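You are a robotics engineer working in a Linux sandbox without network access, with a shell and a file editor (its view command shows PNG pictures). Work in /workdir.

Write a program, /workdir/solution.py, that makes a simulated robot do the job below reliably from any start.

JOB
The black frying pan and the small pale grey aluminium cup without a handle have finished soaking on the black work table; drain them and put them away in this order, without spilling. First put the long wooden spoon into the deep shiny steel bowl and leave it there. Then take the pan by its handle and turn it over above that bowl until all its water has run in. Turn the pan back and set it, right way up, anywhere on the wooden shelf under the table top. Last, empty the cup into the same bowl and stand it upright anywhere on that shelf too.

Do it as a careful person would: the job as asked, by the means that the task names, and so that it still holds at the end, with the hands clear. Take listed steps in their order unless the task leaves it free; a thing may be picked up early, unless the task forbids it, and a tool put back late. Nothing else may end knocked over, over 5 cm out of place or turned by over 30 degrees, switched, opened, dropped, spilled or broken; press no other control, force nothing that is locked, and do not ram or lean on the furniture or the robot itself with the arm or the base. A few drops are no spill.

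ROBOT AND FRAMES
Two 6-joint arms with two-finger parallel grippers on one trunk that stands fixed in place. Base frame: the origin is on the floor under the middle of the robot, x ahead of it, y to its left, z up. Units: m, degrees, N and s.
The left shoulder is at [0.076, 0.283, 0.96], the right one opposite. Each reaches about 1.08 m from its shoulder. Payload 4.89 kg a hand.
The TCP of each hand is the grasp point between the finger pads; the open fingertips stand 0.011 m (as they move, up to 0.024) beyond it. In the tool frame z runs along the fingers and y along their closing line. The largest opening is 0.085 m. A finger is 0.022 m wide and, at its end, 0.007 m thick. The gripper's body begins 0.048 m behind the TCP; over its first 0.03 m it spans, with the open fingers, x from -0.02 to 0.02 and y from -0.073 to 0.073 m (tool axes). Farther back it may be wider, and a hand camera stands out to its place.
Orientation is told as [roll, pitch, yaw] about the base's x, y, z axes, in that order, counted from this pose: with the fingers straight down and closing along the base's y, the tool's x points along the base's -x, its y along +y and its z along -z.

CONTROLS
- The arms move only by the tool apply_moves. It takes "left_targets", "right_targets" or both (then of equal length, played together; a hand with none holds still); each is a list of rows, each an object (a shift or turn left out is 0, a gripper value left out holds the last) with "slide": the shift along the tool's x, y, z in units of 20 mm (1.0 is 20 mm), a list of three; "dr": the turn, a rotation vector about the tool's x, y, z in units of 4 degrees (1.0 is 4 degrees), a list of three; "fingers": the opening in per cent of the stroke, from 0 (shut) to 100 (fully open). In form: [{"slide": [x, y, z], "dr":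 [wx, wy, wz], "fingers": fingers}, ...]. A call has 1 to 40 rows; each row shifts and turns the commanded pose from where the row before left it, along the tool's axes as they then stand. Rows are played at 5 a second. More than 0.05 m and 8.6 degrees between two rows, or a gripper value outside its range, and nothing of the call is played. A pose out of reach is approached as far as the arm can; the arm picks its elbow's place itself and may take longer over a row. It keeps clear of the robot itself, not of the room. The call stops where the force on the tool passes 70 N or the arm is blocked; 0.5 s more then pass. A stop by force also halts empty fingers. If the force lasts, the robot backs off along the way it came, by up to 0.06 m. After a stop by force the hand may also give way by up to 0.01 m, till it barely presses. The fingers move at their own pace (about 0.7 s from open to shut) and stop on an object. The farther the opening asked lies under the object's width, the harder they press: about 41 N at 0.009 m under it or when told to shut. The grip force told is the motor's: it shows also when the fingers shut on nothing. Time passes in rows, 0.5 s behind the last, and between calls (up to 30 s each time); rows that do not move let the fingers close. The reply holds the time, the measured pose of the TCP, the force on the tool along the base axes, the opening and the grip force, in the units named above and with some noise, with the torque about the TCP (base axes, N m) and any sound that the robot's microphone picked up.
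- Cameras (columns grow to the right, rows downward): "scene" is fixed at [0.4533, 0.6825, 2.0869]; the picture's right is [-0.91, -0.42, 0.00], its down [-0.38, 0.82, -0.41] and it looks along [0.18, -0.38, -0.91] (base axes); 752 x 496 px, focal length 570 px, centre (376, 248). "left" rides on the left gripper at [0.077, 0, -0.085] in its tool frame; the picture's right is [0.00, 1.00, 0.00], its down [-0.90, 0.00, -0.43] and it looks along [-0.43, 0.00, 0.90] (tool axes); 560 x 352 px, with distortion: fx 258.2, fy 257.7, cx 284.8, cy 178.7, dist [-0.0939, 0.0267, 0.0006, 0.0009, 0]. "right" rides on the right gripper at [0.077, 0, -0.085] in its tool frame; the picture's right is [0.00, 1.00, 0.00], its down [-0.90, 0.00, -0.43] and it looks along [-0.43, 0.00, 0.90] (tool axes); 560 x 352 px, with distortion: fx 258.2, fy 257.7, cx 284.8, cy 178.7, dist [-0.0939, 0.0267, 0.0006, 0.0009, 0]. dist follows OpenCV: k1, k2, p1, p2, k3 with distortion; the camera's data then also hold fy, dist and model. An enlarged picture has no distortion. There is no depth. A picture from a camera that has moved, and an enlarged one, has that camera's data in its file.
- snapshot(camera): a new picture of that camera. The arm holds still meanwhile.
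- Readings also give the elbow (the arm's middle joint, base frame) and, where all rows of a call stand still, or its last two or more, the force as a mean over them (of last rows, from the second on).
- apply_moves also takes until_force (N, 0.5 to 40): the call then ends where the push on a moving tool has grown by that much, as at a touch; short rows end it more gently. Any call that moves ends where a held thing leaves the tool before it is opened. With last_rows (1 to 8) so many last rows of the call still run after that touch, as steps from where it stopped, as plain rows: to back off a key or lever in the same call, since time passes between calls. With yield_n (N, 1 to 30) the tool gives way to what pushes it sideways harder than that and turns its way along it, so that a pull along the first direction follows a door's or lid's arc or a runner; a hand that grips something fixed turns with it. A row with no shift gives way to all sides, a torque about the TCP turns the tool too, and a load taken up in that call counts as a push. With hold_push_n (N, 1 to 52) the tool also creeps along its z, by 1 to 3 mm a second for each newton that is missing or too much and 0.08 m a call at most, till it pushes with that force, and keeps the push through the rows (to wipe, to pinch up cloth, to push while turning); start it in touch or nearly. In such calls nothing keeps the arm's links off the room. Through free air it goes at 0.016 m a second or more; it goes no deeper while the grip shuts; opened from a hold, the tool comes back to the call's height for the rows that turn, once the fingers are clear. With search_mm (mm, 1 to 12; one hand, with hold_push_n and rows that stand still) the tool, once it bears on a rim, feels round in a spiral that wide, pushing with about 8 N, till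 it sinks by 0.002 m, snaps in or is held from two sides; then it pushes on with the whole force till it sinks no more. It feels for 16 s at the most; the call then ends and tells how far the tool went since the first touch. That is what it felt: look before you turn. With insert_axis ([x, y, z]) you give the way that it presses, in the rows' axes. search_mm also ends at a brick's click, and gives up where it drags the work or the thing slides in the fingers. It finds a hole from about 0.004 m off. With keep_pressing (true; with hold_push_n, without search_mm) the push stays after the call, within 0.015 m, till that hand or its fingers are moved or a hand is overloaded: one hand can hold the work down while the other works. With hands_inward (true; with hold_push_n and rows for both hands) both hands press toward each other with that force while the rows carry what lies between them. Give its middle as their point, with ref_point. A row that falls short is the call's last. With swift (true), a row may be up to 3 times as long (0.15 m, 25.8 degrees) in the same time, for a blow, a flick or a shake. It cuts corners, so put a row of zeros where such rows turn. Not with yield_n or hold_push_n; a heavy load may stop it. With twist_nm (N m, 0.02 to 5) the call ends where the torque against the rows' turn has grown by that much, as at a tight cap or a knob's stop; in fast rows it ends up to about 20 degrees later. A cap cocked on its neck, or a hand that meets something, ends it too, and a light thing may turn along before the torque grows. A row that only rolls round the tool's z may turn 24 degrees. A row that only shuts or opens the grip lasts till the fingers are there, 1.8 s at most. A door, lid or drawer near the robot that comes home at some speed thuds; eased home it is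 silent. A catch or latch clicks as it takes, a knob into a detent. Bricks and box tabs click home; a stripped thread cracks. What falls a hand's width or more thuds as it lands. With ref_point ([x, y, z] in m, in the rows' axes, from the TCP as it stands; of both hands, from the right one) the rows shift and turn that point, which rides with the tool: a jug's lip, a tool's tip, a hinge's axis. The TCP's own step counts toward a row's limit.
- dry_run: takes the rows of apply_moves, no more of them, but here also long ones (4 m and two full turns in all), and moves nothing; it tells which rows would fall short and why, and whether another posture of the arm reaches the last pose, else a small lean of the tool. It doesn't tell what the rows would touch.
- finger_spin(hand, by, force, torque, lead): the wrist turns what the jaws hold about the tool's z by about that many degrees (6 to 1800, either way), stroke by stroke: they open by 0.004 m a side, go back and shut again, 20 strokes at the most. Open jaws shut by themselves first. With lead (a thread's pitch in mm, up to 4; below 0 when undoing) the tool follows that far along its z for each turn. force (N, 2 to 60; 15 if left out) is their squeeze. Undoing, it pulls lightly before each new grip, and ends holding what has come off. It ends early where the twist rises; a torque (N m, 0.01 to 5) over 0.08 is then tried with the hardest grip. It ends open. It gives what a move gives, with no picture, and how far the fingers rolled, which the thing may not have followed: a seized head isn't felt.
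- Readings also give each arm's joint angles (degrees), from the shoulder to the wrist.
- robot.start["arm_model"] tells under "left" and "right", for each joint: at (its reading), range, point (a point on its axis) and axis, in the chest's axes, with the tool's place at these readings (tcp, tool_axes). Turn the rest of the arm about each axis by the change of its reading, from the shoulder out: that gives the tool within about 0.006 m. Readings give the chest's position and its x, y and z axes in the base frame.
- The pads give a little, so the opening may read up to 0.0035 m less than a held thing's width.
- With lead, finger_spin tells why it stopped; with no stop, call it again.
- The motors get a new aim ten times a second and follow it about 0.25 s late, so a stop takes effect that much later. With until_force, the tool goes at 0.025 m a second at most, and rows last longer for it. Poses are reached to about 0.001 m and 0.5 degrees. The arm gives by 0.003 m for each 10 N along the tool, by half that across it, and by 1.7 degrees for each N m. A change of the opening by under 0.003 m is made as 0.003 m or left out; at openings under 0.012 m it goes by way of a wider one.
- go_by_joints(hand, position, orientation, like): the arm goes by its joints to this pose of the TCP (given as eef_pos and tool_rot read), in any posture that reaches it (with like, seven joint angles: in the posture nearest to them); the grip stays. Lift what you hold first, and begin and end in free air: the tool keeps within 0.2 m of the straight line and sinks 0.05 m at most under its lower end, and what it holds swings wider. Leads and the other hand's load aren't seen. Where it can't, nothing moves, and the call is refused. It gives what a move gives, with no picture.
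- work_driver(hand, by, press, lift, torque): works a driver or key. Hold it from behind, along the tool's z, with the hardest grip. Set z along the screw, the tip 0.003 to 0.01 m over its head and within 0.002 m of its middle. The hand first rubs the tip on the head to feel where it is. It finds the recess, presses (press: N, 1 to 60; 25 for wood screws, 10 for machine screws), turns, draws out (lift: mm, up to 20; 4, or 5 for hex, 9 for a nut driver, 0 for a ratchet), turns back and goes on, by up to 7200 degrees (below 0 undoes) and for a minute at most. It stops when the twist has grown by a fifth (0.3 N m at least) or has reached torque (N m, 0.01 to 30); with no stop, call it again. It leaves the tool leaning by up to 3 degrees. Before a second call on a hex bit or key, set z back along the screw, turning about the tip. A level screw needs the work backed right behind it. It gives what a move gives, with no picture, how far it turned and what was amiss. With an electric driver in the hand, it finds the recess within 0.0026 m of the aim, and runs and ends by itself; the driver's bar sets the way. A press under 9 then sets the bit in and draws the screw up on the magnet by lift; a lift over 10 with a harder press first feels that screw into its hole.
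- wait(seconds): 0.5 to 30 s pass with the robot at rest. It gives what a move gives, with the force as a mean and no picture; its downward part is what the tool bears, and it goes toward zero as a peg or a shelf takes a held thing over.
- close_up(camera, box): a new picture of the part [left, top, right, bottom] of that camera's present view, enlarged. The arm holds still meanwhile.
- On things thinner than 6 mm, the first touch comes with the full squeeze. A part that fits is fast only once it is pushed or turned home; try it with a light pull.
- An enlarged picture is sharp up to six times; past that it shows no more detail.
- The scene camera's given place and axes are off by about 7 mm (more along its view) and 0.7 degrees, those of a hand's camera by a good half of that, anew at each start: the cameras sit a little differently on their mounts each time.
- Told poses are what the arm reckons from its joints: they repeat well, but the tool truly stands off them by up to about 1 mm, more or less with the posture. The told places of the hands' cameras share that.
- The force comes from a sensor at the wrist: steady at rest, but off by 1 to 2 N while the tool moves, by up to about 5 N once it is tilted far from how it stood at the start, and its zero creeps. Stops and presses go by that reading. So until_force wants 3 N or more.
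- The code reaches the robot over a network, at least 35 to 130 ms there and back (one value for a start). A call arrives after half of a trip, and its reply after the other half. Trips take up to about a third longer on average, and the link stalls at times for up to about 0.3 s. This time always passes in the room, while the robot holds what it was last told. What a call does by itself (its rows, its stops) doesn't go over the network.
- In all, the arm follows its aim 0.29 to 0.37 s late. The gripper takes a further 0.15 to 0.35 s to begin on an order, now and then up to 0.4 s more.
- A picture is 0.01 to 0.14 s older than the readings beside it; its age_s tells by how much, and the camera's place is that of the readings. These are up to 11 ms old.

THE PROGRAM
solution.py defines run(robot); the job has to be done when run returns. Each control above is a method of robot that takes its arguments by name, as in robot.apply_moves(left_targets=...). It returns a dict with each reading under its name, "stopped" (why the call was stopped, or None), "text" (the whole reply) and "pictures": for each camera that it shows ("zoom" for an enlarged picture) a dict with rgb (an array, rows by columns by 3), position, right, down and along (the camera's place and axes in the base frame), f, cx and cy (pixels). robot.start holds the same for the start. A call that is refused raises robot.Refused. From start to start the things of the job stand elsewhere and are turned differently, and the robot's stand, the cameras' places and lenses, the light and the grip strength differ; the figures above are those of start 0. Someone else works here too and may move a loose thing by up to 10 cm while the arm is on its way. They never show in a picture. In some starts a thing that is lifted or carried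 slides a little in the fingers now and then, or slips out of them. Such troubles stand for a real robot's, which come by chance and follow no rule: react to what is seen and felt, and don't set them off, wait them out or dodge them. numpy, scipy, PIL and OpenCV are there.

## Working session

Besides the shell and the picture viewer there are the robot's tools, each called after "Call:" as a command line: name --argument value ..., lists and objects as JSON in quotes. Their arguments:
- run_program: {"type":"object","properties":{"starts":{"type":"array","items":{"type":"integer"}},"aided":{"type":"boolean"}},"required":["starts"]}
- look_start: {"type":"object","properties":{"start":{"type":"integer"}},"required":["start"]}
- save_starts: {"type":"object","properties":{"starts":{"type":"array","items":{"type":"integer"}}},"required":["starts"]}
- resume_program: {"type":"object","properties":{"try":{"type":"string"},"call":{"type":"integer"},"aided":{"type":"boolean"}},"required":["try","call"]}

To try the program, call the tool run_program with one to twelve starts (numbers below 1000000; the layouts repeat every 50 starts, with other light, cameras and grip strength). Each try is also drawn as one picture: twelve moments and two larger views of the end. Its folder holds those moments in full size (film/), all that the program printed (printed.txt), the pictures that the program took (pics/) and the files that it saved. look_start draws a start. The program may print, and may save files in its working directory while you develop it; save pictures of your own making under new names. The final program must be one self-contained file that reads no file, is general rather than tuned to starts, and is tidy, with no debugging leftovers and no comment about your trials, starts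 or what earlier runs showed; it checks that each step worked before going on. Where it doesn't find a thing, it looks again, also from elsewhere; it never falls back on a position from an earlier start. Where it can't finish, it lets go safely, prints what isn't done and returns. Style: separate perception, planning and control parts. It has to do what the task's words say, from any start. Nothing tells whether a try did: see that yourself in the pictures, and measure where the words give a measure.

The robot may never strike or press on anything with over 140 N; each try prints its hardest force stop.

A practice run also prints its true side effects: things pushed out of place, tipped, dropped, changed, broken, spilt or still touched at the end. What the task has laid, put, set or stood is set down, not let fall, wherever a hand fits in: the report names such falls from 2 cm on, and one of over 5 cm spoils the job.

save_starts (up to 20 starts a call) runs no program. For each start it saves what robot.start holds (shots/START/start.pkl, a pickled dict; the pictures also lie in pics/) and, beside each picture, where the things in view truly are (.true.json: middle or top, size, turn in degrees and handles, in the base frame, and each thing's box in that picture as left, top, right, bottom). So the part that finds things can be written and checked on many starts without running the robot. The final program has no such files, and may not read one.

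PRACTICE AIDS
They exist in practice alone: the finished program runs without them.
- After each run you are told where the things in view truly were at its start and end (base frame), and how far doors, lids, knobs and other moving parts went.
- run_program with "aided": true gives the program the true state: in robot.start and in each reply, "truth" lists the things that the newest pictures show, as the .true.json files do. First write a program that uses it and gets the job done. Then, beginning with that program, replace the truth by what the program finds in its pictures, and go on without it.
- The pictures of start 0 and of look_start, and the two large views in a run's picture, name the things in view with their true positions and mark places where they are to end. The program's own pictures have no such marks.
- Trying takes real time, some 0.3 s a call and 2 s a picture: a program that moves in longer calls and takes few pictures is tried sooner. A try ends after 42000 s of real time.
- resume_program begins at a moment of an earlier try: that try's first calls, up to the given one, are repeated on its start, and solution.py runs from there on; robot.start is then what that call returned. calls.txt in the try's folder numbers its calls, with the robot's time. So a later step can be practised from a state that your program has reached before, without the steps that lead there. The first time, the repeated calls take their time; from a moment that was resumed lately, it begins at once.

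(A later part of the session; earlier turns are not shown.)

```bash
cd /workdir && wc -l src/*.py && cat build.sh && cat src/a_head.py src/b_perception.py
```

```text
  179 src/a_head.py
  380 src/b_perception.py
  214 src/c_model.py
  366 src/d_plan.py
  181 src/e_control.py
  464 src/f_job.py
 1784 total
#!/bin/bash
# build.sh final | build.sh dev 'extra python'
cd /workdir; S="src/a_head.py src/b_perception.py src/c_model.py src/d_plan.py src/e_control.py src/f_job.py"
if [ "$1" = final ]; then cat $S | grep -v '\.fit = ' > solution.py; else cat $S dev/base.py <(echo) dev/trace.py <(echo "$2") > solution.py; fi
python3 -m py_compile solution.py
"""Put the spoon into the bowl, drain the pan and the cup into it and stand both on the shelf.

The pan is too heavy for one pinch: it is slid round on the table till both hands reach its handle.
Parts: geometry, perception, planning, control, and the job that joins them.
Poses are 4 x 4 matrices in the base frame; lengths are in m and angles in degrees.
"""
from contextlib import contextmanager, suppress
from dataclasses import dataclass, replace
from itertools import islice, product

import cv2
import numpy as np
from scipy.interpolate import BSpline, PchipInterpolator
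from scipy.ndimage import gaussian_filter1d
from scipy.optimize import least_squares
from scipy.spatial.transform import Rotation

# Measures of the furniture and of the things. A vessel's frame lies in the middle of its rim, z up,
# the pan's x along its handle. The spoon's frame lies at the tip of its head, x along its shaft.
TABLE_TOP, TABLE_THICKNESS = 0.928, 0.04
SHELF_TOP, SHELF_THICKNESS = 0.425, 0.03
SPOON_LENGTH, SPOON_RADIUS = 0.299, 0.006
HANDLE_END, HANDLE_SLOPE = 0.316, 12.0
BOTH = LEFT, RIGHT = 'left', 'right'
SCENE = 'scene'
STROKE = 0.085


@dataclass(frozen=True)
class Vessel:
    name: str
    radius: float
    foot_radius: float
    height: float


PAN = Vessel('pan', 0.140, 0.100, 0.048)
BOWL = Vessel('bowl', 0.085, 0.035, 0.101)
CUP = Vessel('cup', 0.042, 0.020, 0.080)


class Trouble(Exception):
    """A step that can't be done."""


# ================================================================================================
# Geometry
# ================================================================================================
X, Y, Z = np.eye(3)
FINGERS_DOWN = np.diag([-1.0, 1.0, -1.0, 1.0])
inverse = np.linalg.inv


def shift(x=0.0, y=0.0, z=0.0):
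    """Pose of a shift; arrays give arrays of poses."""
    offset = np.stack(np.broadcast_arrays(x, y, z), -1)
    pose = np.tile(np.eye(4), offset.shape[:-1] + (1, 1))
    pose[..., :3, 3] = offset
    return pose


def turn(axis, degrees):
    """Pose of a turn about a unit axis; an array of angles gives an array of poses."""
    return spin(np.multiply.outer(np.radians(degrees), axis))


def spin(rotation_vector):
    pose = np.tile(np.eye(4), np.shape(rotation_vector)[:-1] + (1, 1))
    pose[..., :3, :3] = Rotation.from_rotvec(rotation_vector).as_matrix()
    return pose


CAMERA = shift(0.077, 0, -0.085) @ turn(Y, -25.5) @ turn(Z, 90)


def place(pose):
    return pose[..., :3, 3]


def heading(pose):
    return np.degrees(np.arctan2(pose[..., 1, 0], pose[..., 0, 0]))


def moved(pose, offset):
    """The pose shifted along the base axes."""
    return shift(*offset) @ pose


def carry_points(poses, points):
    return points @ np.swapaxes(poses[..., :3, :3], -1, -2) + poses[..., None, :3, 3]


def unit(vectors):
    return vectors / np.linalg.norm(vectors, axis=-1, keepdims=True)


def ring(radius, z=0.0, count=24):
    angle = np.linspace(0, 2 * np.pi, count, endpoint=False)
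    return np.c_[radius * np.cos(angle), radius * np.sin(angle), np.full(count, z)]


def handle_point(reach):
    """Point on the handle's axis at this distance from the pan's middle, in the pan's frame."""
    return np.array([reach, 0, 0.003 + (reach - 0.185) * np.tan(np.radians(HANDLE_SLOPE))])


def steps(poses):
    """Shifts and rotation vectors (degrees) from each pose to the next, in the axes of the former."""
    change = inverse(poses[:-1]) @ poses[1:]
    return place(change), np.degrees(Rotation.from_matrix(change[:, :3, :3]).as_rotvec())


def difference(a, b):
    """Distance and angle between two poses."""
    return tuple(np.linalg.norm(part) for part in steps(np.array([a, b])))


def displacement(vessel, a, b):
    """How far a vessel lies from one pose to the other, at its middle or at its handle."""
    points = np.array([(0, 0, 0), handle_point(0.2) * (vessel is PAN)])
    return np.linalg.norm(carry_points(a, points) - carry_points(b, points), axis=1).max()


def standing(vessel, pose):
    """The vessel upright on the table or the shelf, whichever lies under this pose."""
    x, y, z = place(pose)
    return shift(x, y, vessel.height + (TABLE_TOP if z > TABLE_TOP else SHELF_TOP)) @ turn(Z, heading(pose))


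def straight(start, end):
    """Path from one pose to another. A path maps fractions from 0 to 1 to poses."""
    turn_by = Rotation.from_matrix(end[:3, :3] @ start[:3, :3].T).as_rotvec()

    def path(fractions):
        poses = spin(np.outer(fractions, turn_by)) @ start
        poses[:, :3, 3] = place(start) + np.outer(fractions, place(end) - place(start))
        return poses
    return path


def curve(corners):
    """Function of fractions that runs from the first row to the last and rounds the rows between."""
    degree = min(2, len(corners) - 1)
    knots = np.r_[[0.0] * degree, np.linspace(0, 1, len(corners) - degree + 1), [1.0] * degree]
    return BSpline(knots, np.array(corners, float), degree)


def rounded(corners):
    """Path along corners of (x, y, z, heading, pitch, roll)."""
    line = curve(corners)

    def path(fractions):
        x, y, z, angle, pitch, roll = line(fractions).T
        return shift(x, y, z) @ turn(Z, angle) @ turn(Y, pitch) @ turn(X, roll)
    return path


def corner(pose, near=0.0):
    """A pose as a corner, with the heading that lies within half a turn of near."""
    roll, pitch, angle = Rotation.from_matrix(pose[:3, :3]).as_euler('xyz', degrees=True)
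    return np.r_[place(pose), (angle - near + 180) % 360 - 180 + near, pitch, roll]


def rest_of(path, pose):
    """What is left of a path from its pose nearest to this one."""
    fractions = np.linspace(0, 1, 400)
    done = fractions[np.abs(path(fractions) - pose).sum((1, 2)).argmin()]
    return lambda fractions: path(done + (1 - done) * fractions)


def holding(path, grips):
    """The motion (a path for each hand) that takes a gripped thing along a path."""
    return {side: lambda fractions, grip=grip: path(fractions) @ grip for side, grip in grips.items()}


def sampled(path, count=12):
    return path(np.linspace(0, 1, count))


# ================================================================================================
# Perception: the known shape of a thing is laid over the pictures and moved till it fits best
# ================================================================================================
def blurred(image, sigma):
    return cv2.GaussianBlur(image, (0, 0), sigma)


def edge_map(rgb):
    """Strength of edges and thin lines relative to their surroundings, with their direction as a doubled angle."""
    gy, gx = np.gradient(blurred(np.log(rgb.mean(2) + 15), 0.7))
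    (gxy, gxx), gyy = np.gradient(2 * gx), np.gradient(2 * gy, axis=0)
    energy = gx ** 2 + gy ** 2 + gxx ** 2 + gyy ** 2 + 2 * gxy ** 2
    directed = np.dstack([gx ** 2 - gy ** 2 + gxx ** 2 - gyy ** 2, 2 * (gx * gy + gxy * (gxx + gyy))])
    return directed / (energy + blurred(energy, 5) + 1e-4)[..., None]


def colour_cast(rgb):
    """The gains that light and camera give the colours, told by a picture of mostly grey things."""
    tones = np.log(blurred(rgb.astype(np.float32), 1) + 8)
    return np.exp(np.median(tones - tones.mean(2, keepdims=True), axis=(0, 1)))


def tints(rgb):
    """Warmth (red over blue) and hue (0 is red, 1 yellow) of colours, whatever their brightness."""
    red, green, blue = np.moveaxis(np.log(blurred(rgb, 0.6) + 8), 2, 0)
    return red - blue, (green - blue) / np.maximum(red - blue, 0.05)


def wood_map(rgb):
    """How much the colour is that of wood, from 0 to 1."""
    warmth, hue = tints(rgb)
    return np.clip((warmth - 0.15) / 0.35, 0, 1) * np.clip((0.3 - np.abs(hue - 0.57)) / 0.12, 0, 1)


def look_up(image, pixels):
    return cv2.remap(image, pixels, None, cv2.INTER_LINEAR)


def level_grid(xs, ys, z):
    return np.dstack(np.broadcast_arrays(xs[:, None], ys, z))


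def told_camera(picture):
    camera = shift(*picture['position'])
    camera[:3, :3] = np.transpose([picture[name] for name in ('right', 'down', 'along')])
    return camera


class View:
    """A picture in which points of the room can be looked up. The error is the camera's pose in its told frame."""

    def __init__(self, picture, error=np.eye(4)):
        self.picture, self.maps = picture, {}
        self.rgb = picture['rgb'].astype(np.float32)
        camera = told_camera(picture) @ error
        self.axes, self.eye = camera[:3, :3].T, place(camera)
        self.free = np.pad(np.ones(np.subtract(self.rgb.shape[:2], 4), np.float32), 2)

    def pixels(self, points):
        local = ((points - self.eye) @ self.axes.T).astype(np.float32)
        depth = np.maximum(local[..., 2], 0.4 * np.linalg.norm(local, axis=-1))
        x, y = local[..., 0] / depth, local[..., 1] / depth
        k1, k2, p1, p2, k3 = self.picture.get('dist', [0] * 5)
        r2 = x * x + y * y
        gain = 1 + r2 * (k1 + r2 * (k2 + r2 * k3))
        u = self.picture['f'] * (x * gain + 2 * p1 * x * y + p2 * (r2 + 2 * x * x))
        v = self.picture.get('fy', self.picture['f']) * (y * gain + 2 * p2 * x * y + p1 * (r2 + 2 * y * y))
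        pixels = np.stack([u + self.picture['cx'], v + self.picture['cy']], -1)
        return np.where(local[..., 2:] > 0, pixels, -1).astype(np.float32)

    def hide(self, points):
        """Leave out the part of the picture that a body with these corners covers."""
        pixels = self.pixels(points)
        if np.all(pixels != -1):
            cv2.fillConvexPoly(self.free, cv2.convexHull(pixels.astype(np.int32)), 0)

    def hide_spheres(self, middles, radii, target):
        """Leave out what those of the spheres cover that are nearer than the target."""
        distances = np.linalg.norm(middles - self.eye, axis=1)
        for pixel, radius, distance in zip(self.pixels(middles), radii, distances):
            if np.all(pixel != -1) and 2 * radius < distance < np.linalg.norm(target - self.eye):
                cv2.circle(self.free, pixel.astype(int).tolist(), int(self.picture['f'] * radius / distance), 0, -1)

    def map(self, kind, blur):
        blur = round(2 * np.clip(blur, 0.5, 10)) / 2
        if (kind, blur) not in self.maps:
            self.maps[kind, blur] = blurred(kind(self.rgb), blur)
        return self.maps[kind, blur]

    def scale(self, points):
        """Pixels to the metre at these points."""
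        return self.picture['f'] / np.linalg.norm(np.reshape(points, (-1, 3))[::7].mean(0) - self.eye)


class HandView(View):
    """A hand camera's picture without its colour cast, less what the hand's own fingers cover."""

    def __init__(self, picture, error, opening, cast=1.0):
        super().__init__(picture, error)
        self.rgb = (self.rgb + 8) / cast - 8
        self.tool = told_camera(picture) @ inverse(CAMERA)
        gap, tip = opening / 2, 0.024 - 0.013 * (opening / STROKE) ** 2
        finger = list(product((-0.013, 0.013), (gap - 0.003, gap + 0.011), (tip - 0.045, tip + 0.003)))
        linkage = [*product((-0.016, 0.016), (gap, gap + 0.025), (tip - 0.04,)),
                   *product((-0.02, 0.02), (0.01, 0.075), (-0.06,))]
        for part, side in product((finger, linkage), (1, -1)):
            self.hide(carry_points(self.tool, np.array(part) * (1, side, 1)))


class Edges:
    """A shape of short pieces of edge, from lines given as (points, radii). A radius marks one side of a round rod."""

    def __init__(self, *lines):
        self.ends = np.vstack([points[1:] for points, _ in lines])
        self.middles = np.vstack([(points[1:] + points[:-1]) / 2 for points, _ in lines])
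        self.radii = np.concatenate([np.broadcast_to(radii, len(points) - 1) for points, radii in lines])[:, None]

    def evidence(self, view, poses, slack):
        """For each pose and piece: how well the picture agrees, and whether it shows that place."""
        points = carry_points(poses, self.middles)
        along = carry_points(poses, self.ends) - points
        if self.radii.any():
            points += self.radii * unit(np.cross(along, points - view.eye))
        pixels = view.pixels(points)
        du, dv = np.moveaxis(view.pixels(points + 0.2 * along) - pixels, -1, 0)
        edges = look_up(view.map(edge_map, slack * view.scale(points)), pixels)
        agreement = (edges[..., 0] * (dv * dv - du * du) - edges[..., 1] * 2 * du * dv) / (du * du + dv * dv + 1e-9)
        return agreement, look_up(view.free, pixels)


class Wood:
    """A long wooden shape, from its half widths along its x: wood lies just inside its outline, and none outside."""

    def __init__(self, half_widths, length):
        self.points = np.array([(x, side * y) for x, y in half_widths for side in (1, -1)] + [(0, 0), (length, 0)] * 2)
        self.outward = np.array([(0, side) for _ in half_widths for side in (1, -1)] + [(-1, 0), (1, 0)] * 2)

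    def evidence(self, view, poses, slack):
        origins, along = place(poses)[:, None], poses[:, None, :3, 0]
        across, scale = unit(np.cross(along, origins - view.eye)), view.scale(place(poses @ shift(SPOON_LENGTH / 2)))
        inner, outer = (view.pixels(origins + along * part[:, :1] + across * part[:, 1:]) for part in (
            self.points - 0.003 * self.outward, self.points + max(0.003, 2.5 / scale) * self.outward))
        wood = view.map(wood_map, max(slack, 0.0015) * scale)
        return look_up(wood, inner) - look_up(wood, outer), look_up(view.free, inner)


def circle(radius, count):
    return ring(radius, 0.0, count)[np.arange(count + 1) % count], 0.0


def segment(start, end, count):
    return np.linspace(start, end, count + 1), 0.0


def handle_lines():
    """Both sides of the pan's handle, and the step from its bright neck to its black grip."""
    reaches = np.r_[np.linspace(0.144, 0.165, 5), np.linspace(0.175, 0.305, 14)]
    axis = np.array([handle_point(reach) for reach in reaches])
    radii = np.interp(reaches[1:], (0.165, 0.175, 0.26), (0.0095, 0.012, 0.015))
    return (axis, radii), (axis, -radii), segment(axis[4] + (0, -0.008, 0.006), axis[4] + (0, 0.008, 0.006), 4)


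RIM_LINES = {PAN: circle(PAN.radius, 72), BOWL: circle(BOWL.radius - 0.0015, 64), CUP: circle(CUP.radius - 0.0005, 48)}
RIMS = {vessel: Edges(line) for vessel, line in RIM_LINES.items()}
HANDLE, WHOLE_PAN = Edges(*handle_lines()), Edges(RIM_LINES[PAN], *handle_lines())
SPOON = Wood([(x, 0.024 * np.sqrt(1 - (x / 0.0425 - 1) ** 2)) for x in np.linspace(0.007, 0.078, 8)]
             + [(x, SPOON_RADIUS) for x in np.linspace(0.1, SPOON_LENGTH - 0.007, 12)], SPOON_LENGTH)
LEAST_FIT = {PAN: 0.17, BOWL: 0.23, CUP: 0.3, HANDLE: 0.12, SPOON: 0.3}
# A thing counts as moved when it lies this far from where it was, and it must fit this much better to be taken so.
MOVED, DOUBT = 0.015, 0.06


def match(views, shape, poses, slack=0.0):
    """Mean evidence for the shape at each pose; what is hardly in view scores low."""
    scores = []
    for chunk in np.array_split(poses, len(poses) // 4000 + 1):
        agreement, seen = np.swapaxes([shape.evidence(view, chunk, slack) for view in views], 0, 1)
        scores.append((agreement * seen).sum((0, 2)) / (seen.sum((0, 2)) + 0.3 * seen.shape[2]))
    return np.concatenate(scores)


def climb(score, values, spans, slack):
    """Refine values on ever finer grids. score takes rows of values and the slack (m) that the grid leaves."""
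    grid = np.array(list(product((0, -1, 1), repeat=len(values)))) * spans
    for scale in 0.65 ** np.arange(8):
        for _ in range(3):
            options = values + grid * scale
            choice = score(options, slack * scale).argmax()
            values = options[choice]
            if choice == 0:
                break
    return values, score(values[None], 0.0)[0]


def peaks(options, scores, apart, count):
    """The best few options that lie apart from each other."""
    scores = scores.copy()
    for _ in range(count):
        if np.isfinite(scores.max()):
            option = options[scores.argmax()]
            scores[np.linalg.norm(options[:, :2] - option[:2], axis=1) < apart] = -np.inf
            yield option


def mount_error(view):
    """The error of a hand's camera, told by the pale sides of the open fingers."""
    lines = []
    for side in (1, -1):
        corners = [(0.011, side * (STROKE / 2 + y), z)
                   for y, z in ((0.0014, 0.008), (0.0065, 0.008), (0.0065, -0.0265), (0.0014, -0.0265))]
        lines += [segment(corners[k - 1], corners[k], 3 if k % 2 else 7) for k in range(4)]
    fingers = Edges(*lines)

    def score(errors, slack):
        return fingers.evidence(view, view.tool @ shift(*-errors.T), slack)[0].mean(1)
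    errors = np.array(list(product(*(np.arange(-most, most + 1) * 0.001 for most in (10, 10, 14)))))
    error, fit = climb(score, errors[score(errors, 0.0005).argmax()], 0.0006, 0.0004)
    return inverse(CAMERA) @ shift(*error * (fit > 0.3)) @ CAMERA


def aim_error(view, places):
    """The error of the scene camera, told by the vessels whose places the hands' cameras have measured."""
    camera = told_camera(view.picture)

    def errors(values):
        return spin(np.radians(values[:, :3])) @ shift(z=values[:, 3])

    def score(values, slack):
        changes = camera @ inverse(errors(values)) @ inverse(camera)
        fits = [match([view], shape, changes @ places[vessel], slack) for vessel, shape in {**RIMS, PAN: WHOLE_PAN}.items()]
        return np.mean(fits, axis=0) - values ** 2 @ (0.003, 0.003, 0.005, 20)
    angles = np.arange(-2.1, 2.11, 0.15)
    options = np.array(list(product(angles, angles, (-0.8, 0, 0.8), (0,))))
    values, fit = climb(score, options[score(options, 0.0025).argmax()], (0.1, 0.1, 0.3, 0.008), 0.002)
    aim_error.fit = fit, values
    return errors(values[None])[0]


def find_table_edge(view):
    """Where the black table begins, seen from before and above it."""
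    xs = view.eye[0] + np.arange(-0.05, 0.3, 0.001)
    pixels = view.pixels(level_grid(xs, view.eye[1] + np.linspace(-0.3, 0.3, 120), TABLE_TOP - TABLE_THICKNESS))
    profile = np.median(np.log(look_up(view.rgb, pixels).mean(2) + 15), axis=1)
    fall = np.convolve(profile, np.r_[[-1] * 8, [1] * 8] / 8, 'valid') + np.array(
        [np.median(profile[:k + 8]) - np.median(profile[k + 8:]) for k in range(len(xs) - 15)])
    return xs[fall.argmax() + 8] if fall.max() > 0.5 else None


@dataclass(frozen=True)
class Shelf:
    front: float
    right: float
    left: float
    taken: list      # the near right and far left corners of each thing that stands on it


def find_shelf(view, edge):
    """The bare wood under the table, seen from before and above its edge; or None."""
    xs, ys = view.eye[0] + np.arange(0.15, 0.7, 0.005), view.eye[1] + np.arange(-0.8, 0.8, 0.005)
    pixels = view.pixels(level_grid(xs, ys, SHELF_TOP))
    rgb = blurred(look_up(view.rgb, pixels), 1)
    (warmth, hue), wooden = tints(rgb), wood_map(rgb) > 0.5
    if wooden.mean() < 0.08:
        return None
    bare = (warmth > np.median(warmth[wooden]) - 0.18) & (np.abs(hue - np.median(hue[wooden])) < 0.13)
    bare = cv2.medianBlur(bare.astype(np.uint8), 5) > 0
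    first = np.argmax(bare.sum(1) > 0.6 * bare.sum(1).max())
    _, parts, stats, _ = cv2.connectedComponentsWithStats(bare[first + 2:first + 12].astype(np.uint8))
    columns = np.flatnonzero((parts == 1 + stats[1:, cv2.CC_STAT_AREA].argmax()).mean(0) > 0.7)[2:-2]
    if len(columns) < 80 or xs[first] < edge + 0.02:
        return None
    blocked = (~bare & (look_up(view.free, pixels) > 0.5))[first + 4:, columns]
    _, _, stats, _ = cv2.connectedComponentsWithStats(blocked.astype(np.uint8))
    taken = [((xs[first + 4 + top], ys[columns[left]]), (2.0, ys[columns[left + width - 1]]))
             for left, top, width, _, area in stats[1:] if area > 30 and width > 3]
    lower_edge = (view.eye[2] - SHELF_TOP + SHELF_THICKNESS) / (view.eye[2] - SHELF_TOP)
    return Shelf(view.eye[0] + (xs[first] - view.eye[0]) * lower_edge, ys[columns[0]], ys[columns[-1]], taken)


def looks_white(views, vessel, pose):
    inside = carry_points(pose, np.vstack([ring(vessel.radius * part, 0.0, 12) for part in (0.3, 0.6, 0.85)]))[None]
    for view in views:
        pixels = view.pixels(inside)
        tones = look_up(view.rgb, pixels).mean(2)[look_up(view.free, pixels) > 0.9]
        if len(tones) > 12 and np.median(tones) > 0.8 * np.percentile(view.rgb.mean(2), 90):
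            return True
    return False


def spots_near(middle, reach):
    """A level grid round a place: a disc, or a rectangle where the reach is given for x and y."""
    offsets = np.array(list(product(*(np.arange(-part, part + 1e-6, 0.005) for part in np.ones(2) * reach))))
    return np.array(middle[:2]) + offsets[np.linalg.norm(offsets, axis=1) <= np.linalg.norm(reach)]


def find_vessel(views, vessel, guess, places, reach=0.125):
    """Pose of an upright vessel at the guess's height, within reach of it and not inside another vessel; or None."""
    def poses(values):
        return shift(values[:, 0], values[:, 1], place(guess)[2]) @ turn(Z, values[:, 2:].sum(1))

    def scorer(shape):
        return lambda values, slack: match(views, shape, poses(values), slack)

    def refined(spot):
        values, fit = climb(scorer(RIMS[vessel]), spot, 0.003, 0.002)
        if vessel is PAN and fit > 0.7 * LEAST_FIT[PAN]:
            turns = np.array([[*values, angle] for angle in range(360)])
            angle = turns[scorer(HANDLE)(turns, 0.002).argmax()]
            values, fit = climb(scorer(WHOLE_PAN), angle, (0.002, 0.002, 0.7), 0.0015)
            fit *= scorer(HANDLE)(values[None], 0.0)[0] > LEAST_FIT[HANDLE]
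        pose = poses(values[None])[0]
        fit *= not (vessel is BOWL and looks_white(views, vessel, pose))
        return fit - DOUBT * (difference(guess, pose)[0] > MOVED), pose
    spots = spots_near(place(guess), reach)
    for other in RIMS.keys() & places.keys() - {vessel}:
        spots = spots[np.linalg.norm(np.insert(spots, 2, place(guess)[2], 1) - place(places[other]), axis=1)
                      > max(other.radius, vessel.radius)]
    fit, pose = max(map(refined, peaks(spots, scorer(RIMS[vessel])(spots, 0.0025), 0.02, 5)), key=lambda entry: entry[0])
    find_vessel.fit = fit
    return pose if fit > LEAST_FIT[vessel] else None


def spoon_poses(values):
    """Poses for rows of (x, y, z of its middle, heading, rise of its shaft)."""
    return shift(*values[:, :3].T) @ turn(Z, values[:, 3]) @ turn(Y, -values[:, 4]) @ shift(-SPOON_LENGTH / 2)


def fit_spoon(views, guesses):
    """The pose near one of these that fits the spoon best, or None. Height and rise change only for good reason."""
    def refined(guess):
        def score(values, slack):
            return match(views, SPOON, spoon_poses(values), slack) - np.abs(values - guess) @ (0, 0, 3, 0, 0.006)
        return climb(score, guess, (0.004, 0.004, 0.004, 2, 2), 0.003)
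    if not len(guesses):
        return None
    guesses = np.c_[place(guesses @ shift(SPOON_LENGTH / 2)), heading(guesses), np.degrees(np.arcsin(guesses[:, 2, 0]))]
    scores = match(views, SPOON, spoon_poses(guesses), 0.003)
    values, fit = max(map(refined, peaks(guesses, scores, 0.015, 3)), key=lambda entry: entry[1])
    fit_spoon.fit = fit
    return spoon_poses(values[None])[0] if fit > LEAST_FIT[SPOON] else None


def find_lying_spoon(views, middle, reach, pan):
    """The spoon across the pan's rim or on the table beside it, with its middle within reach of this place."""
    spots = spots_near(middle, reach)
    on_pan = np.linalg.norm(spots - place(pan)[:2], axis=1) < PAN.radius
    spots = np.c_[spots, TABLE_TOP + 0.008 + PAN.height * on_pan]

    def thin_wood(view):
        return look_up(view.map(wood_map, 0.5) - view.map(wood_map, 0.012 * view.scale(spots)), view.pixels(spots[None]))[0]
    spots = spots[np.max([thin_wood(view) for view in views], axis=0) > 0.2]
    values = np.array([(*spot, angle, 0) for spot in spots for angle in range(0, 360, 4)])
    return fit_spoon(views, spoon_poses(values)) if len(spots) else None


def find_spoon_in_bowl(views, bowl, pan):
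    """The spoon with its head down in the bowl, or None, also where it fits better lying beside the bowl."""
    angles, rises = np.array(list(product(np.arange(0.0, 360, 3), (37, 42, 47)))).T
    spoon = fit_spoon(views, shift(*place(bowl)) @ turn(Z, angles) @ shift(-0.033, 0, 0.012 - BOWL.height) @ turn(Y, -rises))
    if spoon is None:
        return None
    tip, lying = place(spoon) - place(bowl), find_lying_spoon(views, place(bowl), 0.3, pan)
    rivalled = lying is not None and match(views, SPOON, np.array([spoon, lying])).argmax() == 1
    return spoon if np.hypot(*tip[:2]) < 0.07 and tip[2] < -0.04 and not rivalled else None


def cup_grip_now(view, tool, grip):
    """What has become of this grip, as the tapered cup may slide up or swing between the pads; or None."""
    def poses(values):
        return tool @ shift(values[:, 0], 0, values[:, 1]) @ turn(Y, values[:, 2]) @ inverse(grip)

    def score(values, slack):
        return match([view], RIMS[CUP], poses(values), slack) - np.abs(values) @ (1.5, 3, 0.002)
    options = np.array(list(product(np.arange(-4, 9) * 0.003, np.arange(-4, 5) * 0.003, np.arange(-6, 7) * 2.5)))
    values, _ = climb(score, options[score(options, 0.0015).argmax()], (0.0015, 0.0015, 1.2), 0.001)
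    cup = poses(values[None])
    cup_grip_now.fit = match([view], RIMS[CUP], cup)[0], values
    return inverse(cup[0]) @ tool if match([view], RIMS[CUP], cup)[0] > 0.22 else None
```

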